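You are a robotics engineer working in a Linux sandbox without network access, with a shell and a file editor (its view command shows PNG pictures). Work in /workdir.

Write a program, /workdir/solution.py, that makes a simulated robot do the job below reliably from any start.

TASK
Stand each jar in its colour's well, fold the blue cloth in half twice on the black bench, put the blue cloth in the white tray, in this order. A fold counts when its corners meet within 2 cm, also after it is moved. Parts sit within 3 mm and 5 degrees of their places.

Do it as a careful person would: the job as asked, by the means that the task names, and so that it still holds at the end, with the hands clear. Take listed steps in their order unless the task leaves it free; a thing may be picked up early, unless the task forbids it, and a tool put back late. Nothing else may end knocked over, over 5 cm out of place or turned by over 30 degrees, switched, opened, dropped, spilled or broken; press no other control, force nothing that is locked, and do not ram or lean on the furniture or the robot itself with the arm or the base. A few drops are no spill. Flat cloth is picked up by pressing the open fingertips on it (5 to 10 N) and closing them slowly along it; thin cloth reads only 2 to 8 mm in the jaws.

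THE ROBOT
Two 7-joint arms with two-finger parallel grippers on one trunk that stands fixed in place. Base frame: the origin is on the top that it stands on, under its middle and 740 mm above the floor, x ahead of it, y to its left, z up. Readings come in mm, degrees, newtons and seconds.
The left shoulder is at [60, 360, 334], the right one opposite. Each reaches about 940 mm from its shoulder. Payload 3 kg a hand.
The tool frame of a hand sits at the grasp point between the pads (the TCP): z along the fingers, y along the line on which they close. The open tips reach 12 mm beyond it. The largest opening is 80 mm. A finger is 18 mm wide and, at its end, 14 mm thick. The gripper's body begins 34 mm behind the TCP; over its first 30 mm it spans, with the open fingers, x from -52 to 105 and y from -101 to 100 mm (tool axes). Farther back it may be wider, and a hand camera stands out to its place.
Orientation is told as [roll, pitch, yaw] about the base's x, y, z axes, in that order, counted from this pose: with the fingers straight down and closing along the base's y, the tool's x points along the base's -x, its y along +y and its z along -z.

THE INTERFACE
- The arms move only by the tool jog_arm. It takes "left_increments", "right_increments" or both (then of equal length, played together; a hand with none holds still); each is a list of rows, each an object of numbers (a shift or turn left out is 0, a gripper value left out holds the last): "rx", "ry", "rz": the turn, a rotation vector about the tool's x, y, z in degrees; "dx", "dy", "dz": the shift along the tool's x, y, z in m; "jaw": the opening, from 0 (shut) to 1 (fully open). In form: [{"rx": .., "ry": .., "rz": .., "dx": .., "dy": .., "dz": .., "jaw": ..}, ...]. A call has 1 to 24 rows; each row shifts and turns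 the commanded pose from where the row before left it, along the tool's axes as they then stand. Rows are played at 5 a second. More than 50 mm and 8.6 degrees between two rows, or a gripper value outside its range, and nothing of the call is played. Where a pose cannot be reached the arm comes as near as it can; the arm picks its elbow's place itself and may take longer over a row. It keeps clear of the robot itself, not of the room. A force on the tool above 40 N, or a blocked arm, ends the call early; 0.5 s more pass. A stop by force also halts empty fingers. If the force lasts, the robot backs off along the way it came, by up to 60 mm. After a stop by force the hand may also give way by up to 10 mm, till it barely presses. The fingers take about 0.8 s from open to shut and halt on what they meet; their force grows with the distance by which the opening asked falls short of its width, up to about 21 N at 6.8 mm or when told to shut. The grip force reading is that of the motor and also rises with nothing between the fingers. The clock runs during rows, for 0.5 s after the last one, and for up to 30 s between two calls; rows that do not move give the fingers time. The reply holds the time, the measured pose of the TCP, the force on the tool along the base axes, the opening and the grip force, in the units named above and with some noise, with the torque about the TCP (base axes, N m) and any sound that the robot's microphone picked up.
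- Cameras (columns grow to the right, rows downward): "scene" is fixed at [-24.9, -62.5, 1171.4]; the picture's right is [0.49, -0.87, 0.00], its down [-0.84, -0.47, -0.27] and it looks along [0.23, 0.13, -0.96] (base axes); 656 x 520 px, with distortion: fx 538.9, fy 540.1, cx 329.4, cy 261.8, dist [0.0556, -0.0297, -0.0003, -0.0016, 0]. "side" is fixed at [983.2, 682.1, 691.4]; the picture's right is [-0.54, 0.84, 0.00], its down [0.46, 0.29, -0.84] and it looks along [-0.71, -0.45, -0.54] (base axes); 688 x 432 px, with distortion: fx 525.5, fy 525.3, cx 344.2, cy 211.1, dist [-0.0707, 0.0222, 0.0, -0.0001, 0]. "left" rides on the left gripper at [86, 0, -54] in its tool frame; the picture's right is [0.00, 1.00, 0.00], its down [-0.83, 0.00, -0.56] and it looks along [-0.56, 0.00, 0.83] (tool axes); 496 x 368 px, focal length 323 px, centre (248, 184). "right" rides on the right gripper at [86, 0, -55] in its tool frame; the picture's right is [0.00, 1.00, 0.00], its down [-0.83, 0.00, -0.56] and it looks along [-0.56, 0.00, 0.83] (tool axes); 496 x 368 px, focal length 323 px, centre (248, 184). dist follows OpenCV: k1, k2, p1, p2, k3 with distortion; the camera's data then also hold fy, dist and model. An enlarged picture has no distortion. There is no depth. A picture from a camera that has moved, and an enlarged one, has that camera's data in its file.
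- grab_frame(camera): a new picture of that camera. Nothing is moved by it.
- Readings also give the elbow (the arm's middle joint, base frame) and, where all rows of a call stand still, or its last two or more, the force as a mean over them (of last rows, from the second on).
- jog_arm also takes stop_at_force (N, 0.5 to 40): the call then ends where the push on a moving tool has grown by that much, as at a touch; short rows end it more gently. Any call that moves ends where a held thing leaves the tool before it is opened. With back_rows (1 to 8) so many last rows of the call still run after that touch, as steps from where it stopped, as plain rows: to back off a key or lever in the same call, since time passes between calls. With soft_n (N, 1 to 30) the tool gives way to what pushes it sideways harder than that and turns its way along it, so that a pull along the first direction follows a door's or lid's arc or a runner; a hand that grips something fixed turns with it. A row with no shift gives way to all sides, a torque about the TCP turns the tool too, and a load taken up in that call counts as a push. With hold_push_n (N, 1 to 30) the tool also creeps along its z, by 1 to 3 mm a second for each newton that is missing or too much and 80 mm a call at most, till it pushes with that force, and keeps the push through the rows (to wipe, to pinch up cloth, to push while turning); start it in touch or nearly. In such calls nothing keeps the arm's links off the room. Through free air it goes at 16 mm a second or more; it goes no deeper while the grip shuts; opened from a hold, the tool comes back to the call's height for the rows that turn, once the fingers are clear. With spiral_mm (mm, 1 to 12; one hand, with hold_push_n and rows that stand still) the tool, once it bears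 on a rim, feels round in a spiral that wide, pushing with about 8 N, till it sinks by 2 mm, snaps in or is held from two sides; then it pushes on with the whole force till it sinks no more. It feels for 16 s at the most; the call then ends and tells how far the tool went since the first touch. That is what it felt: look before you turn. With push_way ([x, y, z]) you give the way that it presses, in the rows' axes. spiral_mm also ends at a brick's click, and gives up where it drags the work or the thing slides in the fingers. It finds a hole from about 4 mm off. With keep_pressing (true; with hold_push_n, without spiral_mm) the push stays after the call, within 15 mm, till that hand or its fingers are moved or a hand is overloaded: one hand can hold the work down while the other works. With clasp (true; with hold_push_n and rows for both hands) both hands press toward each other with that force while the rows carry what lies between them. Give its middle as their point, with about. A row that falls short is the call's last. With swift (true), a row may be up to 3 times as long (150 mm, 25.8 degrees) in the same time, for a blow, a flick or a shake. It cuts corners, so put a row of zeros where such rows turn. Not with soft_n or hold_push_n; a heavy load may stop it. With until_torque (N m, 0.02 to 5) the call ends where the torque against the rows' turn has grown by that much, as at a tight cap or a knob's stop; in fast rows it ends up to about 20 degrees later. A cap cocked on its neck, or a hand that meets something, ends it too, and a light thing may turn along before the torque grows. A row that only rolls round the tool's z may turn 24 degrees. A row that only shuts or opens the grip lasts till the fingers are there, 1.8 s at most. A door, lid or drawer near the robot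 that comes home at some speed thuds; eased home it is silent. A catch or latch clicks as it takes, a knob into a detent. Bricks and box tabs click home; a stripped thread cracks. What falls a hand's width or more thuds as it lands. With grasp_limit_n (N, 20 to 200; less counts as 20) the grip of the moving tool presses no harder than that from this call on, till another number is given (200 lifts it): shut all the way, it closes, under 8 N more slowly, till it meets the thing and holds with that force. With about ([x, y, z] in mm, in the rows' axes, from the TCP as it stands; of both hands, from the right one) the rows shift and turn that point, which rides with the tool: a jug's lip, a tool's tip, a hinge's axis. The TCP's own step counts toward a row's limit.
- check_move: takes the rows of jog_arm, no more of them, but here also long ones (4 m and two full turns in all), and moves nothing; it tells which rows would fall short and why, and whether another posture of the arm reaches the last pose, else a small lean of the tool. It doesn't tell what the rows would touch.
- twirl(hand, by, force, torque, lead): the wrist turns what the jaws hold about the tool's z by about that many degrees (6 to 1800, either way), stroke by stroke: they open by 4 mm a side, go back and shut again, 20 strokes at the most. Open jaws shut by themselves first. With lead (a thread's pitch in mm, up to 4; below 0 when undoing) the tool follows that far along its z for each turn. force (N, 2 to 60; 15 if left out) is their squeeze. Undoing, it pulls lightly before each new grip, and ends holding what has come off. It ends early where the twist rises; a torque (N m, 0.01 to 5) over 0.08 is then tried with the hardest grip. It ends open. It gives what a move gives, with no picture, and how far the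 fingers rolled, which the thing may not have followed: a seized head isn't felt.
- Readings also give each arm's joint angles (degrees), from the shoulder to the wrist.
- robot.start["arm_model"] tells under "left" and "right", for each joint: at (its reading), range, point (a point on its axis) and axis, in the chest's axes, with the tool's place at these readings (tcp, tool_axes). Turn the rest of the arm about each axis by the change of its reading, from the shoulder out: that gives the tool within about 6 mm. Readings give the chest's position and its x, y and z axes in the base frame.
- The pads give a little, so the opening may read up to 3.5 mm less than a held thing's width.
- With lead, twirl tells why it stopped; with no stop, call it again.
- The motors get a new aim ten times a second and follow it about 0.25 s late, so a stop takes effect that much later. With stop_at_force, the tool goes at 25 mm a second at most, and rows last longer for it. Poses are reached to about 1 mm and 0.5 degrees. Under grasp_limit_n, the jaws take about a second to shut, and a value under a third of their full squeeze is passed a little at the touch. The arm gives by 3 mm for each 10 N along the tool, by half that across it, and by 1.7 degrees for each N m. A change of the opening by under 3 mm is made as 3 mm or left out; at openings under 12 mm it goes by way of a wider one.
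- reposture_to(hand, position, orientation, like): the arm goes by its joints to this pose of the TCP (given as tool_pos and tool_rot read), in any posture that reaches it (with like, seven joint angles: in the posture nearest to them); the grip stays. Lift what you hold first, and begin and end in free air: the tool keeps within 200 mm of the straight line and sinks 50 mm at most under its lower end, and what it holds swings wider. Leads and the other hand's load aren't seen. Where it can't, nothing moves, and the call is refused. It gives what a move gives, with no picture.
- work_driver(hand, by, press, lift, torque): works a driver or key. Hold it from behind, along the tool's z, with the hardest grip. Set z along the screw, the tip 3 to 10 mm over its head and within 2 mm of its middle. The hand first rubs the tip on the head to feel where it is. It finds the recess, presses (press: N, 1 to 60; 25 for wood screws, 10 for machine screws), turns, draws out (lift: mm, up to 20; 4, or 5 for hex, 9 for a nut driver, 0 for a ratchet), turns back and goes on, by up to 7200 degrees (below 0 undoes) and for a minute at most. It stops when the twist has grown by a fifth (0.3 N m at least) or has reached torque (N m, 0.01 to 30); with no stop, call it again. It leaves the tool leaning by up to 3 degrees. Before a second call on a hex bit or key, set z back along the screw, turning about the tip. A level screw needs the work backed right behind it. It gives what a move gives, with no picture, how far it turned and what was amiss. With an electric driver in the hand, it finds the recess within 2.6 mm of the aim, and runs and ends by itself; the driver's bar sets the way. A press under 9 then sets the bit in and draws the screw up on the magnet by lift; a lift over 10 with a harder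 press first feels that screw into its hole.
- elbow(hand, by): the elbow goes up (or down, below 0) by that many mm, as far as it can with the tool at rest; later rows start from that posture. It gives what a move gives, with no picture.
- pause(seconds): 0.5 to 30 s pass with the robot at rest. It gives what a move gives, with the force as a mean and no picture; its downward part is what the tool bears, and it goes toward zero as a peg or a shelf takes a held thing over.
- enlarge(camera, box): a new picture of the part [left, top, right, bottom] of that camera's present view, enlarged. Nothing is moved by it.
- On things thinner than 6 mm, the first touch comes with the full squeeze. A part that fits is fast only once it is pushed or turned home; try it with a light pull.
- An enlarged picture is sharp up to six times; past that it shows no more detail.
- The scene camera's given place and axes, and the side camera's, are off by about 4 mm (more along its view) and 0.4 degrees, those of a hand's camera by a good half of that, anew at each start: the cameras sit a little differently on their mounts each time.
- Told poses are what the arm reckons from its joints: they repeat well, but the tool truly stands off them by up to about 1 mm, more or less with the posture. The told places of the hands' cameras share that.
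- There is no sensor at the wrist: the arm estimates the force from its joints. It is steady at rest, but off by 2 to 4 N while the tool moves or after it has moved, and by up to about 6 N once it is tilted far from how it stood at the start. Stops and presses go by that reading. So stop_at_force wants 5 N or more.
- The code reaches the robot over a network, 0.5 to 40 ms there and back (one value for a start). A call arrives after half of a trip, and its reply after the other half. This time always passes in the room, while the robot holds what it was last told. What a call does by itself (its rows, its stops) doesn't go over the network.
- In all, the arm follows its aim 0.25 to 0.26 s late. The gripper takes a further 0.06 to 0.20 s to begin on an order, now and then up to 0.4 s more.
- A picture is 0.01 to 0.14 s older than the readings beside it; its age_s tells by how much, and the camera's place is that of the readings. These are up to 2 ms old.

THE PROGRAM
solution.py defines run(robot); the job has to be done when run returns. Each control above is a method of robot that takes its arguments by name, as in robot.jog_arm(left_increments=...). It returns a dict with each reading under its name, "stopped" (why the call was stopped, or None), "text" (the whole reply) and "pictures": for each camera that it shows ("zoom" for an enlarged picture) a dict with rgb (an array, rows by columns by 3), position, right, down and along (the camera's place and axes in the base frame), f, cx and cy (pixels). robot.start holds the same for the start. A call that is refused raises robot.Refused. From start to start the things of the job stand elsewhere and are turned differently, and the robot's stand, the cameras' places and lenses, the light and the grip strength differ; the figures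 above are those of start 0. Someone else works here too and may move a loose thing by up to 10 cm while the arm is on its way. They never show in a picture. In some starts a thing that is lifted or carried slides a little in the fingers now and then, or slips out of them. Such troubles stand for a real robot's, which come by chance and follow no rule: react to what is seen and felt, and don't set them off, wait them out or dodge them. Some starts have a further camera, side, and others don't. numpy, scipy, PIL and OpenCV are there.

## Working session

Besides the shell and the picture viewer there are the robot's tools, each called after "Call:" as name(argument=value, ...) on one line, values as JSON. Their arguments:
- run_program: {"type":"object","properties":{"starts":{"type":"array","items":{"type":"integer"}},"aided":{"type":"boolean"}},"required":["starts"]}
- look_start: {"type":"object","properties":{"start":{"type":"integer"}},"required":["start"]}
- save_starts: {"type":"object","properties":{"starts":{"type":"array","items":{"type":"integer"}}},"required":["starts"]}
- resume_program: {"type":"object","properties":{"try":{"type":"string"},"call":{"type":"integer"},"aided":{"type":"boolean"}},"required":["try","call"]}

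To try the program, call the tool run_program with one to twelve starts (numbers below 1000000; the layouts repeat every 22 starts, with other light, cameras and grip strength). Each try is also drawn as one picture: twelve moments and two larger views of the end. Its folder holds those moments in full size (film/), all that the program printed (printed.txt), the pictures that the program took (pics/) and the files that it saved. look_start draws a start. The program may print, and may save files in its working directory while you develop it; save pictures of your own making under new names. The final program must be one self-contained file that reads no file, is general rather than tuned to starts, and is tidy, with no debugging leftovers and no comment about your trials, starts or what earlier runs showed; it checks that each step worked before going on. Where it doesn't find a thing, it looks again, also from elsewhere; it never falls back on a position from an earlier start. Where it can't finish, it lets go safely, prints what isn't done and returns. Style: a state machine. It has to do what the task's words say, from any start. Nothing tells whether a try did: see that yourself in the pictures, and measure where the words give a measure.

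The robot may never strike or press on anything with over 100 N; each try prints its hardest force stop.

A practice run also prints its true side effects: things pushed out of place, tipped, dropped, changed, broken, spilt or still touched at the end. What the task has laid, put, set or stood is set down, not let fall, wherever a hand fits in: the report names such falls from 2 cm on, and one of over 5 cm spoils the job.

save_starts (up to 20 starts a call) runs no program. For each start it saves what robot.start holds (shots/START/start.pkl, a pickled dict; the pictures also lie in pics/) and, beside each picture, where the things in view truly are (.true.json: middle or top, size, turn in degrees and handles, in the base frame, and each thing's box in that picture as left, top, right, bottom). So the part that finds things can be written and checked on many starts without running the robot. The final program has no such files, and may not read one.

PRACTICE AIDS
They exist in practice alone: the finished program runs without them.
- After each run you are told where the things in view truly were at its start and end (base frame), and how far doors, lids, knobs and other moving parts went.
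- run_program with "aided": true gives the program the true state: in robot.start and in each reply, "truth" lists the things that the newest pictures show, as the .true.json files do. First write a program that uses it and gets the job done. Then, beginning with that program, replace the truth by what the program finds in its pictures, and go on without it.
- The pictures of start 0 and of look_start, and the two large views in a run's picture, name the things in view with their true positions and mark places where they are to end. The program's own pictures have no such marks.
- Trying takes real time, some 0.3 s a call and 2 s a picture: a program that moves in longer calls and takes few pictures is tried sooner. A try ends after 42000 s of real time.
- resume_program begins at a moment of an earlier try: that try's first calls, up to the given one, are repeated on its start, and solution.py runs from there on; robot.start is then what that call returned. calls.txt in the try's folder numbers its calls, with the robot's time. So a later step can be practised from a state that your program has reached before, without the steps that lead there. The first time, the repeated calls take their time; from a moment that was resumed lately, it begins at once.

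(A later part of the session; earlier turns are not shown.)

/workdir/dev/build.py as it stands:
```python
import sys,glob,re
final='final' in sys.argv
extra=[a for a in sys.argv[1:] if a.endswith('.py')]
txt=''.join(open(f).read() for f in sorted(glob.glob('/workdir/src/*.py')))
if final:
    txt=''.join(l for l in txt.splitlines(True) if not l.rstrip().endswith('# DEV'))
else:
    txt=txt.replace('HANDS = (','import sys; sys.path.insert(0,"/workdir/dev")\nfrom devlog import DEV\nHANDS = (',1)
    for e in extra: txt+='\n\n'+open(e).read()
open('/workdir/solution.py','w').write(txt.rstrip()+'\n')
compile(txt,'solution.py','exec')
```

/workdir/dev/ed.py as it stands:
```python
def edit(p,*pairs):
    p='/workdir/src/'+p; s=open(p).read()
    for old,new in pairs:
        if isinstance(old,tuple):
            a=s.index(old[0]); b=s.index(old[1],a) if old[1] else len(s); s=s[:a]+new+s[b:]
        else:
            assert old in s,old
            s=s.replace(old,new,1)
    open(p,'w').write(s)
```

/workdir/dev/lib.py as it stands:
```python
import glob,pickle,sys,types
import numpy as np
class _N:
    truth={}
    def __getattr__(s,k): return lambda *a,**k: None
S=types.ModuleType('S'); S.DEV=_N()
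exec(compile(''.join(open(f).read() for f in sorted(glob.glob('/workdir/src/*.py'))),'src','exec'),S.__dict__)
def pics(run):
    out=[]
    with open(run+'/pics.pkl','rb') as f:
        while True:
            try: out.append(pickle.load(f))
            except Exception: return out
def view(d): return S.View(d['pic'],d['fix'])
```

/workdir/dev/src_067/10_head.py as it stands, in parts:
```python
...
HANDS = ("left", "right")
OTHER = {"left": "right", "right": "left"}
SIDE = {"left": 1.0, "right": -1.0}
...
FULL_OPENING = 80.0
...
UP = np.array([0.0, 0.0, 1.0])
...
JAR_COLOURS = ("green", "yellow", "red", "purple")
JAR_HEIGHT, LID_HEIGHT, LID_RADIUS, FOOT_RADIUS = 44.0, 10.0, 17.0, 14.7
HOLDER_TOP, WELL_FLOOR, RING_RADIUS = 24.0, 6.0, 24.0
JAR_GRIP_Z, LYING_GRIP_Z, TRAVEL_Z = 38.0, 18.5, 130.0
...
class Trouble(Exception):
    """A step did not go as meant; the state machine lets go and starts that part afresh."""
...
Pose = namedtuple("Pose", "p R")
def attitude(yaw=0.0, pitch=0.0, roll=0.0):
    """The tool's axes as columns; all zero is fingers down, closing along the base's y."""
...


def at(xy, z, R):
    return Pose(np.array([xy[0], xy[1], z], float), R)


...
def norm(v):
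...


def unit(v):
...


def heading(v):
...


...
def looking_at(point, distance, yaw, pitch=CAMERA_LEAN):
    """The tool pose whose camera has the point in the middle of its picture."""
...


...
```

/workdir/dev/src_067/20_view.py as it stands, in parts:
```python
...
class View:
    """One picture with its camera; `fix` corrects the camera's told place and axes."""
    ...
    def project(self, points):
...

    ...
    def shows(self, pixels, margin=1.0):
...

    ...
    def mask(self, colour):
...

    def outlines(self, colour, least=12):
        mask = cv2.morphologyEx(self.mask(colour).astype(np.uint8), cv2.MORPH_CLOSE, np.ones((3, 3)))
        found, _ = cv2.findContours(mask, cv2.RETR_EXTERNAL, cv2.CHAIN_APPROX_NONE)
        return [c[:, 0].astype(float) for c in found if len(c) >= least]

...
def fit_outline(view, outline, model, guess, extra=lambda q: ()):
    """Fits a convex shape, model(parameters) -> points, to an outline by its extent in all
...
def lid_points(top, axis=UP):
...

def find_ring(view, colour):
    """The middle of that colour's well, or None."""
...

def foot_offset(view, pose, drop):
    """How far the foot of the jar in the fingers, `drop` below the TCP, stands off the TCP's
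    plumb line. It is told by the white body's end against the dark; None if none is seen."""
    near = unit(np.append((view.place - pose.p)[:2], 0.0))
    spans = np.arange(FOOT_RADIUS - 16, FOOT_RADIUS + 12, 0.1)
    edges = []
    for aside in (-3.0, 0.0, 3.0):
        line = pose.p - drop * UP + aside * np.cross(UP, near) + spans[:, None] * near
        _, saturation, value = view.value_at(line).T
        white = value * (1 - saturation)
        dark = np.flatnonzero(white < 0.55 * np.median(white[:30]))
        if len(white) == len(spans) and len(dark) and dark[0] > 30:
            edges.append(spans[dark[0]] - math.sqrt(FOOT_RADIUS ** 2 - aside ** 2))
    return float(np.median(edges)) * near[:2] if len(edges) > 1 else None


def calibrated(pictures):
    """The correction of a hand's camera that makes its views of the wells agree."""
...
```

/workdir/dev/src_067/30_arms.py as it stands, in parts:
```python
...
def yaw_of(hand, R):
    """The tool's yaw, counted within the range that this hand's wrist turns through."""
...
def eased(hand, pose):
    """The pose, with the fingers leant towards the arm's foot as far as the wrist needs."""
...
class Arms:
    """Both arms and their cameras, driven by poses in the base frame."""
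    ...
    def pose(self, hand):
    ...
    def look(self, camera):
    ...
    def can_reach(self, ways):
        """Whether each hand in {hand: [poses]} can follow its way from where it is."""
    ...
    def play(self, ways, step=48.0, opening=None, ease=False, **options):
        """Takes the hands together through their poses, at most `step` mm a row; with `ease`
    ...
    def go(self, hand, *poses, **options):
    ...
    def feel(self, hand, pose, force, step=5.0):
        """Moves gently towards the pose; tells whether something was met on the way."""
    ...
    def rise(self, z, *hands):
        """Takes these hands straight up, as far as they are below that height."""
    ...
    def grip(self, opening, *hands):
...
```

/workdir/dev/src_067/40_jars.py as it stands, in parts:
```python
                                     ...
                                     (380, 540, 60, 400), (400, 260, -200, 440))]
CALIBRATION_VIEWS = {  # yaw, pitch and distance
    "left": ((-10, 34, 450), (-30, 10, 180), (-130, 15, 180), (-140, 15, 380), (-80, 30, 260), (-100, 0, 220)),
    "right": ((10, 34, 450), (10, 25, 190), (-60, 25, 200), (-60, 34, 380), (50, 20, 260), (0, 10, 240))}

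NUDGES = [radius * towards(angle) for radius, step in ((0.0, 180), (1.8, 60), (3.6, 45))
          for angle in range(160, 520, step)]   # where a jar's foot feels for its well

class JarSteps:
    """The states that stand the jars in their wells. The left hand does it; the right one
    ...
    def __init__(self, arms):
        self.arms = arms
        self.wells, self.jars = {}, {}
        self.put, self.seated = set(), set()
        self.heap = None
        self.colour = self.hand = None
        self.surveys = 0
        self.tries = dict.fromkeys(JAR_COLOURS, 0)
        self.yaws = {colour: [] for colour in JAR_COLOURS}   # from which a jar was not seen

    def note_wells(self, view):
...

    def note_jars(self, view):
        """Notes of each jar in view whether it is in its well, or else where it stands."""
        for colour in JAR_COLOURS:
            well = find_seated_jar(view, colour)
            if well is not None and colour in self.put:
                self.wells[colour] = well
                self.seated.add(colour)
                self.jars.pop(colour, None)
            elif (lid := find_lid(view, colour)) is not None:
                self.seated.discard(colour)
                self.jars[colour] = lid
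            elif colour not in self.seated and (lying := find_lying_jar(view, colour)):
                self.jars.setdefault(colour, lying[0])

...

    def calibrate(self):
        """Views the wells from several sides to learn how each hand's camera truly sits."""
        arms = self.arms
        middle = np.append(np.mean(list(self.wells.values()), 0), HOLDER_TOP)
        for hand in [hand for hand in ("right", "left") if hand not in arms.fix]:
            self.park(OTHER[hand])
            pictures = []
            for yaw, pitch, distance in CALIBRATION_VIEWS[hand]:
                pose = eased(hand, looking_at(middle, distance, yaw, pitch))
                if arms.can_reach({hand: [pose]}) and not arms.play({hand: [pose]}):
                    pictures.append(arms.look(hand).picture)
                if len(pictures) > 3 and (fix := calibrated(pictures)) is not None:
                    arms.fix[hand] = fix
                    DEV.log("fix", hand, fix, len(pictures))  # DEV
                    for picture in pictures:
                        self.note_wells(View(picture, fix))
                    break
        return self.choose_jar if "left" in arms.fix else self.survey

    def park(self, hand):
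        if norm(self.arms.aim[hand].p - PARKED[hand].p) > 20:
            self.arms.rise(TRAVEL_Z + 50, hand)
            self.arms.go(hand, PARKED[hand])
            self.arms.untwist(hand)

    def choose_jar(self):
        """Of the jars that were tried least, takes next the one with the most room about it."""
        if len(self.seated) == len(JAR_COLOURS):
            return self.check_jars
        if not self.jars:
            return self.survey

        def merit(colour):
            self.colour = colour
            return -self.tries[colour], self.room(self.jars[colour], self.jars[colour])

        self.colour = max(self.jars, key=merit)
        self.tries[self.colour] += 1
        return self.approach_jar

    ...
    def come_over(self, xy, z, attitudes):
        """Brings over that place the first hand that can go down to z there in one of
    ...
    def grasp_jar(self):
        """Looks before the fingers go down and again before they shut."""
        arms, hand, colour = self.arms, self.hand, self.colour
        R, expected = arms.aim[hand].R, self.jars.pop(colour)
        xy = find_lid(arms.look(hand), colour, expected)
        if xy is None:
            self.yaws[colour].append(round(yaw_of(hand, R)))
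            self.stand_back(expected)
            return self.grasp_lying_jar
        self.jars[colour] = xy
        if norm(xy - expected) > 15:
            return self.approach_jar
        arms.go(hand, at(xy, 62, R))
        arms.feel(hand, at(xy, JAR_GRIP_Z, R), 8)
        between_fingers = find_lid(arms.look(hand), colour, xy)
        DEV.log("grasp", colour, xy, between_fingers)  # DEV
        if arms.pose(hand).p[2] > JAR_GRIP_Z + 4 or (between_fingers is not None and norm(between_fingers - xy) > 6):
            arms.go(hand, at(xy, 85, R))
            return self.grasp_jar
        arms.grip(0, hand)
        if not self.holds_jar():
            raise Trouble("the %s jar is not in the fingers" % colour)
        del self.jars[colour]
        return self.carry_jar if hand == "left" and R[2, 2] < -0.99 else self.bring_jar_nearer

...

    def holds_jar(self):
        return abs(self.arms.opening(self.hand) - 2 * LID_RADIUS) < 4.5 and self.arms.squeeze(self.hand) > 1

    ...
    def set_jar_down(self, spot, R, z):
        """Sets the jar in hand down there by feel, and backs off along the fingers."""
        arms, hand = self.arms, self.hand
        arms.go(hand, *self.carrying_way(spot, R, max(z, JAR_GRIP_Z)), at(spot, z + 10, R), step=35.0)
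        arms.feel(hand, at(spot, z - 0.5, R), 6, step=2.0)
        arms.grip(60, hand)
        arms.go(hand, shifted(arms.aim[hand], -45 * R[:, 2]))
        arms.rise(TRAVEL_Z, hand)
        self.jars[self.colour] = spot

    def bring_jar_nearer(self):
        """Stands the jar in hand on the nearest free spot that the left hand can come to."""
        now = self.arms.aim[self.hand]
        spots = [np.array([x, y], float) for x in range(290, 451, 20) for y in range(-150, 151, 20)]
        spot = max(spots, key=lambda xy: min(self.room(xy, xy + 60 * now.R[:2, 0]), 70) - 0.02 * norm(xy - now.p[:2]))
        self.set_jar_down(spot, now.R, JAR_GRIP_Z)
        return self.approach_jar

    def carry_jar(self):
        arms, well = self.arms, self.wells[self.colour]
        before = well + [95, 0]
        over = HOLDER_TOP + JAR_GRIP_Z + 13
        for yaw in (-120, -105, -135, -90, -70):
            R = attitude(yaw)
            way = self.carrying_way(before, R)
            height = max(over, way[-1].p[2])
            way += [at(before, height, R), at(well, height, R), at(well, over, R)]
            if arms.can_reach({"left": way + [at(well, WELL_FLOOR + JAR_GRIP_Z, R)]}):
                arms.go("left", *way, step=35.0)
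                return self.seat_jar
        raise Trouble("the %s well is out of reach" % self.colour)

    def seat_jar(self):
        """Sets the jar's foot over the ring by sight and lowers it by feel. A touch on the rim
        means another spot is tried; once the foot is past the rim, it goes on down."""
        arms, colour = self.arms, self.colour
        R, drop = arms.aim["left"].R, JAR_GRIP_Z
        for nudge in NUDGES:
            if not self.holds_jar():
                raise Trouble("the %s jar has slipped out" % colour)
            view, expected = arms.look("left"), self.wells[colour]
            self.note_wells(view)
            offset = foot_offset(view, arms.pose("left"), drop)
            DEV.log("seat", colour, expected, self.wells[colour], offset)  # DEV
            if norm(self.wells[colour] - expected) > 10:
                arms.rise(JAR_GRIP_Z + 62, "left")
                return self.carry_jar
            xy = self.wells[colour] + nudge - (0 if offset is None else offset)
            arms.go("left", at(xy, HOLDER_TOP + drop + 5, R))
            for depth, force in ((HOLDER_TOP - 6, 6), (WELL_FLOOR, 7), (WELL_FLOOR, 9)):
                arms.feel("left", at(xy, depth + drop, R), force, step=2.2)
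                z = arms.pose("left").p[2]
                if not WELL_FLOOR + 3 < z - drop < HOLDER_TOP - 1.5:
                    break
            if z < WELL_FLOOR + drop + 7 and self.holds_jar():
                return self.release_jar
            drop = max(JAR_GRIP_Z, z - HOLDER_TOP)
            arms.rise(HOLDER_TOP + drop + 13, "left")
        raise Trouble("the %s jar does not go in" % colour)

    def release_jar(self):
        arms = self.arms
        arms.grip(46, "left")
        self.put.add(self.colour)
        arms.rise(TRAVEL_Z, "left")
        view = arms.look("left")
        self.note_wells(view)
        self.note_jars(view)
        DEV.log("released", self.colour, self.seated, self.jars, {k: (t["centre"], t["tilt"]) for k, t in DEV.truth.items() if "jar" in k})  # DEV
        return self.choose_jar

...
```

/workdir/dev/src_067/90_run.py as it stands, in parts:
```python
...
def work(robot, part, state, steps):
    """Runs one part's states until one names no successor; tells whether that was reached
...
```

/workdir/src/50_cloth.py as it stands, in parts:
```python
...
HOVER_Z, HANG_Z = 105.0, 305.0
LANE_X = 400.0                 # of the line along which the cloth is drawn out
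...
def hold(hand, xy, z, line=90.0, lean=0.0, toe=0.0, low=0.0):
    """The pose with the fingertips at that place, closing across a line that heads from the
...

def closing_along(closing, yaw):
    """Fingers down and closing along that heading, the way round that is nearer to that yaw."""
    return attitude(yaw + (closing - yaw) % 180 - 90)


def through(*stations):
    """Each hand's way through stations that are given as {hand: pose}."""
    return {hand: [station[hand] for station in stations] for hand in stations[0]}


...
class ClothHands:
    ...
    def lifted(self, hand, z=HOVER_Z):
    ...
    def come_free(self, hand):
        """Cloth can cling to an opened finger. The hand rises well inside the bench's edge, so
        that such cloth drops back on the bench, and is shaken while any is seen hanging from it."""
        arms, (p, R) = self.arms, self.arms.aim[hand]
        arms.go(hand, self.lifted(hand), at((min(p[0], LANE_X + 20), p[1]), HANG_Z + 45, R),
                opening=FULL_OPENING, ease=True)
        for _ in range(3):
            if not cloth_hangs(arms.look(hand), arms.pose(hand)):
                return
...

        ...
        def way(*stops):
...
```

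```bash
cd /workdir && cat >> dev/lib.py <<'EOF'
import json,cv2
def filepic(run,k):
    f=glob.glob(f'/workdir/runs/{run}/pics/{int(k):03d}_*.png')[0]
    p=json.load(open(f[:-3]+'json')); p['rgb']=cv2.imread(f)[...,::-1].copy(); return p
def pose_of(p):
    A=np.column_stack([p['right'],p['down'],p['along']]); c,s=np.cos(np.radians(34)),np.sin(np.radians(34))
    T=np.array([[0,1,0],[-c,0,-s],[-s,0,c]]).T; R=A@T.T
    return S.Pose(np.array(p['position'])-R@S.CAMERA_PLACE,R)
EOF
cat > dev/t_sink.py <<'EOF'
from lib import *
def held(view,colour,pose,prior=1.0):
    def lid(q):
        axis=S.Rotation.from_rotvec(q[3]*pose.R[:,1],degrees=True).apply(-pose.R[:,2])
        return S.lid_points(pose.p+pose.R@q[:3]+S.LID_HEIGHT/2*axis,axis)
    mid=view.project(pose.p)[0]
    outs=[o for o in view.outlines(colour,60) if cv2.pointPolygonTest(np.float32(o),tuple(map(float,mid-[0,20])),False)>0]
    if not outs: return None
    return S.fit_outline(view,outs[0],lid,[0,0,-1,0],lambda q:q[:1]/prior)
def colour_at(v,pose):
    return next((c for c in S.JAR_COLOURS if v.mask(c)[300,248]),None)
np.set_printoptions(precision=1,suppress=True)
for k in (156,160,164,169,173,180,184,191,195,201,206,212):
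    p=filepic('067_start102',k); v=S.View(p); pose=pose_of(p); print(k,held(v,'green',pose),S.foot_offset(v,pose,38))
for r in sorted(glob.glob('/workdir/runs/0[456]*/pics.pkl')):
    o=[]
    for d in pics(r[:-9]):
        R=d['read']
        if d['cam']=='left' and 28<R['left_opening']<36 and 66<R['left_tool_pos'][2]<90:
            ro=R['left_tool_rot']; pose=S.Pose(np.array(R['left_tool_pos']),S.attitude(ro[2],ro[1],ro[0])); v=view(d)
            c=colour_at(v,pose); h=c and held(v,c,pose); f=S.foot_offset(v,pose,38)
            J=[t for t in d['truth'] or [] if 'jar' in t['name'] and t['centre'][2]>35]
            o.append('%s z%.1f t%.0f m%.1f f%.1f%s'%(c[0],h[0][2]+1,h[0][3],h[1],f@pose.R[:2,0] if f is not None else 99,' T%.0f/%.0f'%(pose.p[2]-16-J[0]['centre'][2],J[0]['tilt']) if J else '') if h else str(c))
    if o: print(r.split('/')[3],' | '.join(o[:9]))
EOF
cd dev && python3 t_sink.py
```

```text
156 (array([ 0.1,  2.3,  3.7, -2.3]), 0.2730021364439309) [2.1 3.6]
160 (array([ 0.3,  2. , 16.3, -4.6]), 0.306467892903151) None
164 (array([ 0.4,  2. , 16.4,  3.5]), 0.38281016525590184) None
169 None None
173 None None
180 None None
184 (array([ 0.9,  1.9, 15.7, 11.9]), 0.46087390301638276) None
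191 (array([ 0.3,  2.1, 16.2, 11.6]), 0.48802434817331736) None
195 (array([ 0.6,  2. , 15.9, 11.9]), 0.48711093500568037) None
201 (array([ 0.4,  2. , 16. , 12.1]), 0.5581492662005785) None
206 None None
212 None None
043_start15 g z1.0 t-3 m0.3 f-0.4 T0/0 | r z1.0 t-3 m0.2 f-0.5 T0/0 | p z0.2 t-4 m0.2 f-1.1 T-0/0 | y z0.3 t-3 m0.2 f-0.1 T-1/0
043_start16 g z0.8 t-5 m0.3 f-0.2 T0/0 | r z1.4 t-5 m0.2 f-0.1 T1/0 | r z1.4 t-5 m0.2 f-0.2 T1/0 | y z-0.9 t-4 m0.2 f-2.4 T-2/1
043_start3 y z0.5 t-5 m0.2 f-0.6 T0/0 | r z0.0 t-7 m0.3 f-1.3 T0/0 | p z1.5 t1 m0.8 f-0.1 T1/0 | g z3.0 t3 m0.9 f0.6 T0/0
043_start5 r z0.3 t-3 m0.2 f-0.5 T-0/0 | p z0.9 t-3 m0.2 f0.1 T-0/1 | g z1.5 t-2 m0.3 f0.7 T-0/0 | y z1.3 t-4 m0.2 f0.3 T1/0
043_start8 g z1.8 t-5 m0.3 f0.4 T-0/1 | g z2.0 t-4 m0.3 f0.3 T0/1 | g z2.1 t-4 m0.3 f0.5 T0/1 | g z2.2 t-3 m0.3 f0.5 T0/1 | r z1.7 t-3 m0.2 f0.9 T0/0 | p z2.0 t-4 m0.3 f0.4 T0/0 | y z2.0 t-4 m0.2 f0.7 T0/0
048_start45 r z1.7 t-4 m0.3 f0.2 | r z1.7 t-3 m0.2 f0.6 | r z1.6 t-3 m0.2 f0.3
052_start66 p z2.5 t-0 m0.4 f1.3 | g z2.7 t5 m0.9 f-0.2 | r z0.9 t-5 m0.2 f-0.6 | y z2.5 t-4 m0.2 f2.8
052_start71 r z-0.1 t-3 m0.2 f-0.9 | p z0.1 t-5 m0.3 f-0.8 | g z0.7 t-5 m0.3 f0.1 | y z0.4 t-3 m0.3 f-0.6
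052_start77 g z3.9 t-0 m0.5 f3.4 | r z1.5 t-4 m0.2 f0.5 | p z1.8 t-4 m0.3 f0.4 | y z0.1 t-4 m0.2 f-1.0
052_start78 g z0.8 t-1 m0.3 f-1.1 | y z0.8 t-4 m0.2 f-0.5 | p z0.9 t-4 m0.3 f-1.1 | r z0.0 t-5 m0.2 f-1.3
052_start80 g z1.8 t0 m0.4 f0.9 | y z0.0 t-3 m0.2 f-0.9 | p z1.2 t1 m0.4 f0.2 | r z0.9 t-3 m0.2 f0.3
052_start81 g z2.8 t6 m0.9 f-1.4 | g z3.7 t5 m0.9 f-1.7 | r z1.2 t-4 m0.2 f0.0 | p z2.0 t-1 m0.3 f0.5 | y z0.7 t-4 m0.2 f-0.9
052_start84 y z0.2 t-4 m0.1 f-0.4 | g z0.2 t-5 m0.3 f-1.0 | r z-0.6 t-5 m0.2 f-1.6 | p z1.4 t-4 m0.2 f1.2
063_start73 p z0.7 t1 m0.8 f-1.7 | y z0.8 t-4 m0.2 f-0.6 | g z1.2 t-2 m0.4 f-0.4 | r z0.3 t-4 m0.1 f-0.5
063_start85 g z1.4 t-4 m0.4 f0.2 | r z1.1 t-4 m0.2 f0.3 | r z1.0 t-4 m0.2 f-0.1 | r z0.7 t-4 m0.2 f-0.3 | r z1.1 t-4 m0.2 f0.3 | r z0.9 t-4 m0.2 f0.0 | r z1.0 t-4 m0.2 f0.5 | r z1.2 t-4 m0.2 f0.4 | y z0.7 t-3 m0.2 f0.7
063_start86 p z2.2 t0 m0.6 f0.3 | p z1.7 t1 m0.7 f-0.1 | g z14.7 t-3 m0.2 f99.0 | None | r z1.2 t-5 m0.2 f0.1 | y z0.8 t-4 m0.2 f-0.5
063_start87 r z0.5 t-3 m0.2 f-0.7 | g z2.9 t3 m0.6 f1.3 | y z-0.3 t-2 m0.2 f-0.4 | p z-0.2 t1 m0.3 f-0.6
```

```bash
cd /workdir && cat > dev/t_askew.py <<'EOF'
from lib import *
np.set_printoptions(precision=1,suppress=True)
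import os
fs=sorted(os.path.basename(f) for f in glob.glob('/workdir/runs/067_start102/pics/*.png') if int(os.path.basename(f)[:3])>215)
for f in fs[:24]:
    p=filepic('067_start102',f[:3]); print(f,p['position'],np.round(p['along'],2))
def carve(views,colour,near):
    grid=np.mgrid[-60:61:2.0,-60:61:2.0,8:56:2.0].reshape(3,-1).T+[*near,24]
    votes=sum(v.has(colour,grid) for v in views)
    return [(grid[votes>=len(views)-m].mean(0),(votes>=len(views)-m).sum()) for m in (0,1)]
def has(self,colour,points):
    px=np.rint(self.project(points)).astype(int); c,r=np.clip(px,0,self.size-1).T
    return self.mask(colour)[r,c]&self.shows(px)
S.View.has=has
for ks in ((227,230,233),(227,230,233,238),(222,227,230,233,238,242),(242,245,249,254)):
    print(ks,carve([S.View(filepic('067_start102',k)) for k in ks],'green',(196,-30)))
def sink(view,colour,pose):
    sinks=np.arange(-8.0,24.0,0.25)
    line=pose.p+17*pose.R[:,0]+(4+sinks[:,None])*pose.R[:,2]
    on=sinks[view.has(colour,line)]
    return on.max() if len(on) else None
for k in (156,160,164,169,173,180,184,191,195,201,206,212):
    p=filepic('067_start102',k); v=S.View(p); pose=pose_of(p); s=sink(v,'green',pose); print(k,s,S.foot_offset(v,pose,38+s),end='; ')
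print()
for r in sorted(glob.glob('/workdir/runs/0[456]*/pics.pkl')):
    o=[]
    for d in pics(r[:-9]):
        R=d['read']
        if d['cam']=='left' and 28<R['left_opening']<36 and 66<R['left_tool_pos'][2]<90:
            ro=R['left_tool_rot']; pose=S.Pose(np.array(R['left_tool_pos']),S.attitude(ro[2],ro[1],ro[0])); v=view(d)
            c=next((c for c in S.JAR_COLOURS if v.mask(c)[275,248]),None); s=sink(v,c,pose); f=S.foot_offset(v,pose,38+s); f0=S.foot_offset(v,pose,38)
            o.append('%s %.1f f%.1f/%.1f'%(c[0],s,*[f@pose.R[:2,0] if f is not None else 99 for f in (f,f0)]))
    if o: print(r.split('/')[3],' | '.join(o[:7]))
EOF
cd dev && python3 t_askew.py
```

```text
221_right.png [338.3, 58.6, 492.7] [ 0. -0. -1.]
222_left.png [339.4, 540.0, 495.6] [ 0. -0. -1.]
227_left.png [148.1, 29.9, 141.6] [ 0.1 -0.5 -0.8]
230_left.png [164.8, -14.8, 275.2] [ 0.  -0.2 -1. ]
233_left.png [227.0, 30.9, 140.2] [-0.2 -0.5 -0.8]
237_right.png [357.5, -199.4, 531.9] [ 0.  0. -1.]
238_left.png [360.7, 260.3, 533.7] [ 0.  0. -1.]
242_left.png [131.0, 5.4, 140.8] [ 0.3 -0.5 -0.8]
245_left.png [153.8, -33.3, 275.5] [ 0.1 -0.1 -1. ]
249_left.png [110.7, -10.4, 140.3] [ 0.6 -0.  -0.8]
253_right.png [398.9, -111.1, 453.2] [ 0.  0. -1.]
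254_left.png [398.9, 421.9, 454.2] [-0. -0. -1.]
256_right.png [468.7, -258.7, 392.3] [ 0.  0. -1.]
257_left.png [469.7, 200.7, 393.6] [ 0. -0. -1.]
260_right.png [337.6, 60.7, 493.1] [ 0.  0. -1.]
261_left.png [339.9, 539.6, 494.7] [ 0. -0. -1.]
265_left.png [217.5, 21.7, 139.7] [-0.3 -0.5 -0.8]
269_left.png [193.9, -18.4, 274.9] [-0.1 -0.1 -1. ]
271_right.png [360.6, -201.2, 531.3] [ 0. -0. -1.]
272_left.png [359.6, 261.5, 533.8] [ 0. -0. -1.]
276_left.png [257.4, -69.1, 141.4] [-0.6 -0.  -0.8]
280_left.png [213.0, -67.2, 275.4] [-0.2 -0.  -1. ]
282_right.png [396.9, -108.7, 448.7] [ 0. -0. -1.]
283_left.png [399.4, 421.3, 453.7] [ 0. -0. -1.]
(227, 230, 233) [(array([185.6, -40.8,  49.5]), np.int64(977)), (array([188.5, -38.5,  48.2]), np.int64(2683))]
(227, 230, 233, 238) [(array([184.4, -41.5,  50.4]), np.int64(775)), (array([186.2, -40. ,  50.9]), np.int64(1691))]
(222, 227, 230, 233, 238, 242) [(array([nan, nan, nan]), np.int64(0)), (array([183.7, -41.5,  50.9]), np.int64(642))]
(242, 245, 249, 254) [(array([nan, nan, nan]), np.int64(0)), (array([183.7, -41.2,  46.3]), np.int64(1763))]
156 5.75 [0. 0.]; 160 19.25 [0.3 0.6]; 164 17.75 [2.9 5.1]; 169 16.0 [4.6 8.2]; 173 16.0 [4.8 8.2]; 180 15.5 [4.9 8.5]; 184 15.0 [5.  8.8]; 191 15.0 [5.1 8.9]; 195 15.0 [5.1 8.9]; 201 14.5 [5.4 9.5]; 206 14.5 [5.3 9.3]; 212 14.5 [5.5 9.5]; 
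043_start15 g 1.2 f-1.3/-0.4 | r 1.8 f-1.7/-0.5 | p 0.2 f-1.2/-1.1 | y 2.0 f-1.5/-0.1/workdir/dev/t_askew.py:10: RuntimeWarning: Mean of empty slice.
  return [(grid[votes>=len(views)-m].mean(0),(votes>=len(views)-m).sum()) for m in (0,1)]
numpy/_core/_methods.py:136: RuntimeWarning: invalid value encountered in divide
  ret = um.true_divide(
Traceback (most recent call last):
  File "/workdir/dev/t_askew.py", line 31, in <module>
    c=next((c for c in S.JAR_COLOURS if v.mask(c)[275,248]),None); s=sink(v,c,pose); f=S.foot_offset(v,pose,38+s); f0=S.foot_offset(v,pose,38)
                                                                     ~~~~^^^^^^^^^^
  File "/workdir/dev/t_askew.py", line 20, in sink
    on=sinks[view.has(colour,line)]
             ~~~~~~~~^^^^^^^^^^^^^
  File "/workdir/dev/t_askew.py", line 13, in has
    return self.mask(colour)[r,c]&self.shows(px)
           ~~~~~~~~~^^^^^^^^
  File "src", line 176, in mask
KeyError: None
```

```bash
cd /workdir/dev && sed -i 's/c=next((c for c in S.JAR_COLOURS if v.mask(c)\[275,248\]),None)/c=max(S.JAR_COLOURS,key=lambda c:v.mask(c)[250:300,225:270].sum())/' t_askew.py && python3 t_askew.py 2>/dev/null | tail -n +30; cat > t_sink2.py <<'EOF'
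exec(open('t_askew.py').read().split("import os")[0]); 
src=open('t_askew.py').read(); exec(src[src.index('def has'):src.index('for ks in')]); exec(src[src.index('def sink'):src.index('for k in (156')])
for r in sorted(glob.glob('/workdir/runs/067_*')):
    o=[]
    for f in sorted(glob.glob(r+'/pics/*_left.json')):
        j=json.load(open(f)); pose=pose_of(j)
        if abs(pose.p[0]-196)<12 and 70<pose.p[2]<90 and pose.R[2,2]<-0.99:
            v=S.View(filepic(r.split('/')[-1],f.split('/')[-1][:3])); c=max(S.JAR_COLOURS,key=lambda c:v.mask(c)[230:300,225:270].sum())
            s=sink(v,c,pose); f0=S.foot_offset(v,pose,38); o.append('%s %.1f f%.1f'%(c[0],s,f0@pose.R[:2,0] if f0 is not None else 99))
    print(r[-8:],' | '.join(o[:9]))
EOF
python3 t_sink2.py
```

```text
043_start15 g 1.2 f-1.3/-0.4 | r 1.8 f-1.7/-0.5 | p 0.2 f-1.2/-1.1 | y 2.0 f-1.5/-0.1
043_start16 g 1.2 f-1.2/-0.2 | r 2.2 f-1.9/-0.1 | r 2.2 f-2.0/-0.2 | y 0.0 f-2.4/-2.4
043_start3 y 1.8 f-2.0/-0.6 | r 1.0 f-2.1/-1.3 | p 1.2 f-1.1/-0.1 | g 2.0 f-0.9/0.6
043_start5 r 1.2 f-1.5/-0.5 | p 1.5 f-1.1/0.1 | g 2.0 f-0.8/0.7 | y 2.8 f-1.8/0.3
043_start8 g 2.5 f-1.6/0.4 | g 2.2 f-1.5/0.3 | g 2.5 f-1.5/0.5 | g 2.5 f-1.5/0.5 | r 2.8 f-1.2/0.9 | p 2.2 f-1.4/0.4 | y 3.2 f-1.9/0.7
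048_start45 r 2.5 f-1.7/0.2 | r 2.8 f-1.6/0.6 | r 2.2 f-1.5/0.3
052_start66 p 2.5 f-0.6/1.3 | g 1.5 f-1.4/-0.2 | r 1.8 f-1.9/-0.6 | y 4.8 f-0.7/2.8
052_start71 r 0.8 f-1.5/-0.9 | p 1.0 f-1.6/-0.8 | g 1.5 f-1.0/0.1 | y 1.5 f-1.8/-0.6
052_start77 g 4.5 f0.1/3.4 | r 2.5 f-1.4/0.5 | p 2.2 f-1.3/0.4 | y 1.0 f-1.7/-1.0
052_start78 g 0.5 f-1.3/-1.1 | y 1.8 f-1.9/-0.5 | p 1.0 f-1.9/-1.1 | r 1.0 f-2.1/-1.3
052_start80 g 2.2 f-0.7/0.9 | y 1.0 f-1.7/-0.9 | p 1.5 f-0.9/0.2 | r 2.0 f-1.2/0.3
052_start81 g -0.2 f-1.2/-1.4 | g -0.2 f-1.5/-1.7 | r 2.0 f-1.5/0.0 | p 2.2 f-1.2/0.5 | y 1.5 f-2.1/-0.9
052_start84 y 1.2 f-1.4/-0.4 | g 0.5 f-1.4/-1.0 | r 0.8 f-2.2/-1.6 | p 2.5 f-0.7/1.2
063_start73 p 0.2 f-1.9/-1.7 | y 1.8 f-1.9/-0.6 | g 1.2 f-1.3/-0.4 | r 1.5 f-1.7/-0.5
063_start85 g 1.5 f-1.0/0.2 | r 2.0 f-1.2/0.3 | r 2.0 f-1.6/-0.1 | r 1.8 f-1.6/-0.3 | r 2.2 f-1.5/0.3 | r 1.8 f-1.4/0.0 | r 2.2 f-1.2/0.5
063_start86 p 2.2 f-1.2/0.3 | p 1.5 f-1.2/-0.1 | g 22.2 f1.5/99.0 | g 19.5 f4.4/99.0 | r 2.0 f-1.4/0.1 | y 1.8 f-1.9/-0.5
063_start87 r 1.2 f-1.7/-0.7 | g 2.5 f-0.6/1.3 | y 1.2 f-1.3/-0.4 | p 0.0 f-0.6/-0.6
start100 g 3.5 f1.4 | y 3.0 f0.5 | p 2.8 f0.9 | r 3.8 f1.5
start101 y 2.2 f0.2 | p 1.8 f0.0 | g 2.0 f0.3 | r 23.8 f-3.3 | r 2.8 f0.5Traceback (most recent call last):
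  File "/workdir/dev/t_sink2.py", line 9, in <module>
    s=sink(v,c,pose); f0=S.foot_offset(v,pose,38); o.append('%s %.1f f%.1f'%(c[0],s,f0@pose.R[:2,0] if f0 is not None else 99))
                                                            ~~~~~~~~~~~~~~~^~~~~~~~~~~~~~~~~~~~~~~~~~~~~~~~~~~~~~~~~~~~~~~~~~~
TypeError: must be real number, not NoneType
```

```bash
cd /workdir && cat > /tmp/e3.py <<'EOF'
import sys; sys.path.insert(0,'dev')
from ed import edit
edit('20_view.py',
 ('''    def outlines(self, colour, least=12):''','''    def has_colour(self, colour, points):
        """Which of these points in space the picture shows in that colour."""
        pixels = self.project(points)
        columns, rows = np.rint(np.clip(pixels, 0, self.size - 1)).astype(int).T
        return self.mask(colour)[rows, columns] & self.shows(pixels)

    def outlines(self, colour, least=12):'''),
 ('''def foot_offset(view, pose, drop):''','''def find_lid_on_holder(views, colour, well):
    """The middle of that colour's lid if it is above the holder's top near that well, however
    it is tilted: the space that has its colour in all views but one. Else None."""
    grid = np.mgrid[-44:45:2.0, -44:45:2.0, 8:56:2.0].reshape(3, -1).T + [*well, HOLDER_TOP]
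    votes = np.sum([view.has_colour(colour, grid) for view in views], 0)
    lid = grid[votes >= max(len(views) - 1, 3)] if views else ()
    DEV.log("carved", len(views), len(lid), lid.mean(0) if len(lid) else None)  # DEV
    return lid.mean(0) if len(lid) > 250 else None


def sink_in_fingers(view, colour, pose):
    """How far that colour's jar has slid down in the fingers, told by its lid's lower edge."""
    sinks = np.arange(0.0, 18.0, 0.5)
    depths = JAR_GRIP_Z - JAR_HEIGHT + LID_HEIGHT + 2.0 + sinks  # the colour bleeds by about 2 mm
    line = pose.p + LID_RADIUS * pose.R[:, 0] + depths[:, None] * pose.R[:, 2]
    return float(sinks[view.has_colour(colour, line)].max(initial=0.0))


def foot_offset(view, pose, drop):'''))
edit('40_jars.py',
 ('CALIBRATION_VIEWS = {  # yaw, pitch and distance','ROUND_VIEWS = {  # yaw, pitch and distance'),
 ('''        self.put, self.seated = set(), set()
''','''        self.put, self.seated = set(), set()                 # brought over their wells; seen in them
'''),
 ('''        self.surveys = 0
''','''        self.sink = 0.0                                      # of the jar in the fingers
        self.surveys = 0
'''),
 (('''    def calibrate(self):''','''    def park(self, hand):'''),'''    def views_of(self, hand, xy):
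        """Views of that place on the holder, from each side that the hand can come to."""
        arms = self.arms
        self.park(OTHER[hand])
        for yaw, pitch, distance in ROUND_VIEWS[hand]:
            pose = eased(hand, looking_at([*xy, HOLDER_TOP], distance, yaw, pitch))
            if arms.can_reach({hand: [pose]}) and not arms.play({hand: [pose]}):
                yield arms.look(hand)

    def calibrate(self):
        """Views the wells from several sides to learn how each hand's camera truly sits."""
        arms, middle = self.arms, np.mean(list(self.wells.values()), 0)
        for hand in [hand for hand in ("right", "left") if hand not in arms.fix]:
            pictures = []
            for view in self.views_of(hand, middle):
                pictures.append(view.picture)
                if len(pictures) > 3 and (fix := calibrated(pictures)) is not None:
                    arms.fix[hand] = fix
                    DEV.log("fix", hand, fix, len(pictures))  # DEV
                    for picture in pictures:
                        self.note_wells(View(picture, fix))
                    break
        return self.choose_jar if "left" in arms.fix else self.survey

'''),
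 ('''            return self.check_jars
        if not self.jars:
''','''            return self.check_jars
        for colour in sorted(self.put - self.seated):
            if colour not in self.jars or norm(self.jars[colour] - self.wells[colour]) < 70:
                self.colour = colour
                return self.look_at_well
        if not self.jars:
'''),
 ('''        arms.grip(0, hand)
        if not self.holds_jar():
            raise Trouble("the %s jar is not in the fingers" % colour)
        del self.jars[colour]
''','''        self.close_on_jar()
        del self.jars[colour]
'''),
 ('''        arms.grip(0, hand)
        if not self.holds_jar():
            raise Trouble("the %s jar is not in the fingers" % colour)
        spot = max(''','''        self.close_on_jar()
        spot = max('''),
 ('''    def holds_jar(self):''','''    def look_at_well(self):
        """Looks from all round for a jar that has been over its well but is not seen in it. One
        that leans on the holder is taken across its lean, lifted off and turned upright."""
        arms, colour, views = self.arms, self.colour, []
        arms.rise(TRAVEL_Z, "left")
        for view in self.views_of("left", self.wells[colour]):
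            self.note_jars(view)
            if colour in self.seated:
                return self.choose_jar
            views.append(view)
        lid = find_lid_on_holder(views, colour, self.wells[colour])
        if lid is None:
            self.put.discard(colour)
            return self.choose_jar
        self.jars.pop(colour, None)
        lean = np.append(lid[:2] - self.wells[colour], 0.0)
        across = heading(lean) + 90 if norm(lean) > 5 else 0.0
        if not self.come_over(lid, lid[2], lambda hand: [closing_along(across, -90 * SIDE[hand])]):
            raise Trouble("no hand reaches the %s jar" % colour)
        hand, R = self.hand, arms.aim[self.hand].R
        arms.go(hand, at(lid, lid[2] + 30, R), opening=46)
        arms.feel(hand, Pose(lid, R), 8)
        self.close_on_jar()
        upright = Rotation.from_rotvec(min(2 * norm(lean), 28) * np.cross(unit(lean), UP), degrees=True)
        arms.go(hand, at(lid, 100, R), at(lid, 100, upright.as_matrix() @ R), step=20.0)
        return self.bring_jar_nearer

    def close_on_jar(self):
        self.arms.grip(0, self.hand)
        self.sink = 0.0
        if not self.holds_jar():
            raise Trouble("the %s jar is not in the fingers" % self.colour)

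    def holds_jar(self):'''),
 ('''        self.set_jar_down(spot, now.R, JAR_GRIP_Z)
''','''        self.set_jar_down(spot, now.R, JAR_GRIP_Z + self.sink)
'''),
 ('''        over = HOLDER_TOP + JAR_GRIP_Z + 13
''','''        over = HOLDER_TOP + JAR_GRIP_Z + 20
'''),
 ('''        means another spot is tried; once the foot is past the rim, it goes on down."""
        arms, colour = self.arms, self.colour
        R, drop = arms.aim["left"].R, JAR_GRIP_Z
''','''        means another spot is tried; once the foot is past the rim, it goes on down. A jar that
        has slid or tilted in the fingers is stood on the bench to be grasped afresh."""
        arms, colour = self.arms, self.colour
        R, drop = arms.aim["left"].R, JAR_GRIP_Z
'''),
 ('''            DEV.log("seat", colour, expected, self.wells[colour], offset)  # DEV
''','''            self.sink = sink_in_fingers(view, colour, arms.pose("left"))
            DEV.log("seat", colour, expected, self.wells[colour], offset, self.sink)  # DEV
'''),
 ('''                arms.rise(JAR_GRIP_Z + 62, "left")
                return self.carry_jar
''','''                arms.rise(JAR_GRIP_Z + 62, "left")
                return self.carry_jar
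            if self.tries[colour] < 5 and (self.sink > 4.5 or offset is None or norm(offset) > 4.5):
                self.tries[colour] += 1
                return self.bring_jar_nearer
'''),
 ('''                arms.go("left", *way, step=35.0)
''','''                arms.go("left", *way[:-2], step=35.0)
                self.put.add(self.colour)
                arms.go("left", *way[-2:], step=35.0)
'''),
 ('''        self.put.add(self.colour)
        arms.rise(TRAVEL_Z, "left")
''','''        arms.rise(TRAVEL_Z, "left")
'''),
 ('''        self.jars[self.colour] = spot
''','''        self.jars[self.colour] = spot
        self.put.discard(self.colour)
'''))
edit('50_cloth.py',
 (('''def closing_along(closing, yaw):''','''def through('''),''),
 (('''        arms, (p, R) = self.arms, self.arms.aim[hand]''','''        for _ in range(3):
            if not cloth_hangs'''),'''        arms, way = self.arms, SIDE[hand]
        above = hold(hand, (LANE_X, way * max(way * arms.aim[hand].p[1], 200)), HANG_Z + 35)
        arms.go(hand, self.lifted(hand), above, opening=FULL_OPENING, ease=True)
'''))
edit('10_head.py',
 ('''def at(xy, z, R):''','''def closing_along(closing, yaw):
    """Fingers down and closing along that heading, the way round that is nearer to that yaw."""
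    return attitude(yaw + (closing - yaw) % 180 - 90)


def at(xy, z, R):'''))
EOF
python3 /tmp/e3.py && python3 - <<'EOF'
import sys; sys.path.insert(0,'/workdir/dev')
from lib import *
for c in (0,30,90,135,170):
    R=S.closing_along(c,-90); print(c,round(S.yaw_of('left',R)),R[:2,1].round(2))
EOF
cat > dev/x15.py <<'EOF'
def run(robot):
    arms = Arms(robot); J = JarSteps(arms); J.put = set(JAR_COLOURS); J.hand = "left"; J.colour = "green"
    J.wells = {c: np.array([196.0, -30.0 - 60 * k]) for k, c in enumerate(JAR_COLOURS)}
    arms.fix = {h: np.zeros(6) for h in HANDS}
    print(work(robot, J, J.recover, 30))
EOF
python3 dev/build.py && python3 dev/mock.py && python3 dev/build.py dev/x15.py
```

```text
0 -90 [1. 0.]
30 -60 [0.87 0.5 ]
90 -180 [ 0. -1.]
135 -135 [ 0.71 -0.71]
170 -100 [ 0.98 -0.17]
```

```bash
cd /workdir && cat > /tmp/e4.py <<'EOF'
import sys; sys.path.insert(0,'dev')
from ed import edit
edit('20_view.py',
 ('''    grid = np.mgrid[-44:45:2.0, -44:45:2.0, 8:56:2.0].reshape(3, -1).T + [*well, HOLDER_TOP]
    votes = np.sum([view.has_colour(colour, grid) for view in views], 0)
    lid = grid[votes >= max(len(views) - 1, 3)] if views else ()
''','''    grid = np.mgrid[-36:37:2.0, -36:37:2.0, 8:56:2.0].reshape(3, -1).T
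    grid = grid[np.hypot(*grid.T[:2]) < 35] + [*well, HOLDER_TOP]
    votes = sum((view.has_colour(colour, grid) for view in views), np.zeros(len(grid)))
    lid = grid[votes >= max(len(views) - 1, 3)]
'''))
edit('40_jars.py',
 ('''    def note_jars(self, view):
        """Notes of each jar in view whether it is in its well, or else where it stands."""
        for colour in JAR_COLOURS:
''','''    def note_jars(self, view, colours=JAR_COLOURS):
        """Notes of each jar in view whether it is in its well, or else where it stands."""
        for colour in colours:
'''),
 ('''            self.note_jars(view)
            if colour in self.seated:
''','''            self.note_jars(view, [colour])
            if colour in self.seated:
'''))
EOF
python3 /tmp/e4.py && python3 dev/build.py dev/x15.py
```

```text
(no output)
```

Call:
resume_program(try="067_start102", call=191, aided=true)

```text
start 102: the program ran to its end; ended at 293 s after 94 calls; force stops 0; side effects: none; picture: runs/068_start102/film.png
truly, at the start (base frame, mm): rough paste jar middle [350.0, -33.0, 22.0], turned 43.0 degrees; coarse paste jar middle [293.0, 35.0, 22.0], turned -97.0 degrees; medium paste jar middle [435.0, -144.0, 22.0], turned 85.0 degrees; fine paste jar middle [416.0, -248.0, 22.0], turned -21.0 degrees; blue cloth middle [292.0, 243.0, 20.0], its own corners [[304.0, 122.0, 1.0], [262.0, 256.0, 1.0], [320.0, 348.0, 1.0], [306.0, 327.0, 32.0]], 20% lying open; black bench top [150.0, 200.0, 0.0], turned 90.0 degrees; tray top [302.0, 518.0, 4.0], turned 85.0 degrees; white tray middle [302.0, 518.0, 15.0], turned 85.0 degrees
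truly, at the end (base frame, mm): rough paste jar middle [196.0, -210.0, 28.0], turned 27.0 degrees; coarse paste jar middle [196.0, -149.0, 28.0], turned -112.0 degrees; medium paste jar middle [195.0, -90.0, 28.0], turned 70.0 degrees; fine paste jar middle [190.0, -36.0, 37.0], turned 163.0 degrees; blue cloth middle [292.0, 243.0, 20.0], its own corners [[304.0, 122.0, 1.0], [262.0, 256.0, 1.0], [320.0, 348.0, 1.0], [306.0, 327.0, 32.0]], 20% lying open; black bench top [150.0, 200.0, 0.0], turned 90.0 degrees; tray top [302.0, 518.0, 4.0], turned 85.0 degrees; white tray middle [302.0, 518.0, 15.0], turned 85.0 degrees
False
```

```bash
cd /workdir; grep -v "^  t\|^  pic" runs/068_start102/log.txt | cut -c1-170 | head -70
```

```text
STATE recover
STATE survey
untwisted left [-19.7, -7.8, 12.6, 121.2, -2.8, 99.8, -7.6] [-8.972626614896393, 0, 0, 135, 0, 45, -8.972626614896393]
survey ['green', 'yellow', 'red', 'purple'] [] {'yellow', 'red', 'purple'}
STATE calibrate
STATE choose_jar
STATE look_at_well
STATE choose_jar
STATE check_jars
check {'green': array([199.8, -29.3]), 'yellow': array([195.3, -85.4]), 'red': array([ 195.7, -145.3]), 'purple': array([ 196.3, -205.3])} {'yellow', 'red', 'purple'} {}
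STATE survey
survey ['green', 'yellow', 'red', 'purple'] [] {'yellow', 'red', 'purple'}
STATE calibrate
STATE choose_jar
STATE look_at_well
STATE choose_jar
STATE check_jars
check {'green': array([199.5, -29.1]), 'yellow': array([195.1, -85.5]), 'red': array([ 195.6, -145.6]), 'purple': array([ 196.3, -205.7])} {'yellow', 'red', 'purple'} {}
STATE survey
survey ['green', 'yellow', 'red', 'purple'] ['green'] {'yellow', 'red', 'purple'}
STATE calibrate
STATE choose_jar
STATE look_at_well
WARN posture left -135 [9.6, -38.7, 54.8, 144.6, 17.9, 63.4, -91.4] [242.0, 5.7, 308.6]
STATE choose_jar
STATE check_jars
check {'green': array([199.8, -29.4]), 'yellow': array([195.8, -85.6]), 'red': array([ 196.2, -145.6]), 'purple': array([ 196.9, -205.7])} {'yellow', 'red', 'purple'} {}
STATE survey
untwisted left [35.3, -15.7, -20.6, 116.9, 4.1, 110.7, 17.5] [16.389540334034784, 0, 0, 135, 0, 45, 16.389540334034784]
survey ['green', 'yellow', 'red', 'purple'] ['green'] {'yellow', 'red', 'purple'}
STATE calibrate
STATE choose_jar
STATE look_at_well
STATE choose_jar
STATE check_jars
check {'green': array([199.7, -29.2]), 'yellow': array([195.3, -85.3]), 'red': array([ 196. , -145.2]), 'purple': array([ 196.7, -205.3])} {'yellow', 'red', 'purple'} {}
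STATE survey
survey ['green', 'yellow', 'red', 'purple'] [] {'yellow', 'red', 'purple'}
STATE calibrate
STATE choose_jar
STATE look_at_well
STATE choose_jar
```

```bash
cd /workdir && cat > /tmp/e5.py <<'EOF'
import sys; sys.path.insert(0,'dev')
from ed import edit
edit('40_jars.py',
 ('ROUND_VIEWS = {  # yaw, pitch and distance','CALIBRATION_VIEWS = {  # yaw, pitch and distance'),
 ('''
NUDGES = ''','''WELL_VIEWS = ((-30, 10, 180), (-60, 34, 220), (-130, 15, 180), (-100, 34, 200), (-80, 0, 200))

NUDGES = '''),
 ('''    def note_jars(self, view, colours=JAR_COLOURS):''','''    def note_jars(self, view):'''),
 ('''        for colour in colours:
''','''        for colour in JAR_COLOURS:
'''),
 ('''    def views_of(self, hand, xy):
        """Views of that place on the holder, from each side that the hand can come to."""''',
  '''    def views_of(self, hand, xy, sides):
        """Views of that place on the holder, from each of these sides that the hand can reach."""'''),
 ('in ROUND_VIEWS[hand]:','in sides:'),
 ('self.views_of(hand, middle):','self.views_of(hand, middle, CALIBRATION_VIEWS[hand]):'),
 (('''    def look_at_well(self):''','''        across = heading(lean)'''),'''    def look_at_well(self):
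        """Looks from all round for a jar that has been over its well but is not seen in it."""
        colour, well = self.colour, self.wells[self.colour]
        self.arms.rise(TRAVEL_Z, "left")
        self.lid = find_lid_on_holder(list(self.views_of("left", well, WELL_VIEWS)), colour, well)
        if self.lid is None:
            self.put.discard(colour)
            return self.choose_jar
        self.jars.pop(colour, None)
        if norm(self.lid - [*well, WELL_FLOOR + JAR_HEIGHT - LID_HEIGHT / 2]) > 6:
            return self.lift_leaning_jar
        self.seated.add(colour)
        return self.choose_jar

    def lift_leaning_jar(self):
        """Takes a jar that leans on the holder across its lean, lifts it and turns it upright."""
        arms, colour, lid = self.arms, self.colour, self.lid
        lean = np.append(lid[:2] - self.wells[colour], 0.0)
'''),
 ('''        self.heap = None
''','''        self.heap = self.lid = None
'''))
EOF
python3 /tmp/e5.py && python3 - <<'EOF'
import sys; sys.path.insert(0,'/workdir/dev')
from lib import *
ps=[filepic('067_start102',k) for k in (23,26,29,33,36)]
fix=S.calibrated(ps); print(fix.round(3).tolist()); print({c:S.find_ring(S.View(ps[0],fix),c) for c in S.JAR_COLOURS})
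open('/workdir/dev/x15.py','w').write('''def run(robot):
    arms = Arms(robot); J = JarSteps(arms); J.put = set(JAR_COLOURS); J.hand = "left"; J.colour = "green"
    J.wells = {c: np.array([196.0, -30.0 - 60 * k]) for k, c in enumerate(JAR_COLOURS)}
    arms.fix = {"right": np.zeros(6), "left": np.array(%s)}
    print(work(robot, J, J.recover, 24))
    for J.colour in JAR_COLOURS:
        print(J.colour, J.look_at_well().__name__, J.lid, J.wells[J.colour])
''' % fix.round(3).tolist())
EOF
python3 dev/build.py dev/x15.py
```

```text
[-1.887, 2.12, 0.425, -0.162, -0.162, -0.061]
{'green': array([195.5968336 , -29.52536667]), 'yellow': array([195.88980939, -89.62748627]), 'red': array([ 196.02996474, -149.6310656 ]), 'purple': array([ 196.15339966, -209.87641575])}
```

Call:
resume_program(try="067_start102", call=191, aided=true)

```text
start 102: the program ran to its end; ended at 310 s after 140 calls; force stops 0; side effects: none; picture: runs/069_start102/film.png
truly, at the start (base frame, mm): rough paste jar middle [350.0, -33.0, 22.0], turned 43.0 degrees; coarse paste jar middle [293.0, 35.0, 22.0], turned -97.0 degrees; medium paste jar middle [435.0, -144.0, 22.0], turned 85.0 degrees; fine paste jar middle [416.0, -248.0, 22.0], turned -21.0 degrees; blue cloth middle [292.0, 243.0, 20.0], its own corners [[304.0, 122.0, 1.0], [262.0, 256.0, 1.0], [320.0, 348.0, 1.0], [306.0, 327.0, 32.0]], 20% lying open; black bench top [150.0, 200.0, 0.0], turned 90.0 degrees; tray top [302.0, 518.0, 4.0], turned 85.0 degrees; white tray middle [302.0, 518.0, 15.0], turned 85.0 degrees
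truly, at the end (base frame, mm): rough paste jar middle [196.0, -210.0, 28.0], turned 27.0 degrees; coarse paste jar middle [196.0, -149.0, 28.0], turned -112.0 degrees; fine paste jar middle [195.0, -30.0, 28.0], turned 147.0 degrees; blue cloth middle [292.0, 243.0, 20.0], its own corners [[304.0, 122.0, 1.0], [262.0, 256.0, 1.0], [320.0, 348.0, 1.0], [306.0, 327.0, 32.0]], 20% lying open; black bench top [150.0, 200.0, 0.0], turned 90.0 degrees; tray top [302.0, 518.0, 4.0], turned 85.0 degrees; paste holder middle [199.0, -120.0, 12.0], turned 90.0 degrees
True
green choose_jar [194.30851069 -27.55785195  48.78641571] [194.56178402 -29.17569155]
yellow choose_jar [194.44531883 -87.05572942  48.67931689] [195.20674716 -89.03847912]
red choose_jar [ 194.89238293 -146.30640985   48.55933698] [ 195.71551818 -149.08581383]
purple choose_jar [ 194.97195518 -207.97671227   47.64544947] [ 196.24889544 -208.7232226 ]
```

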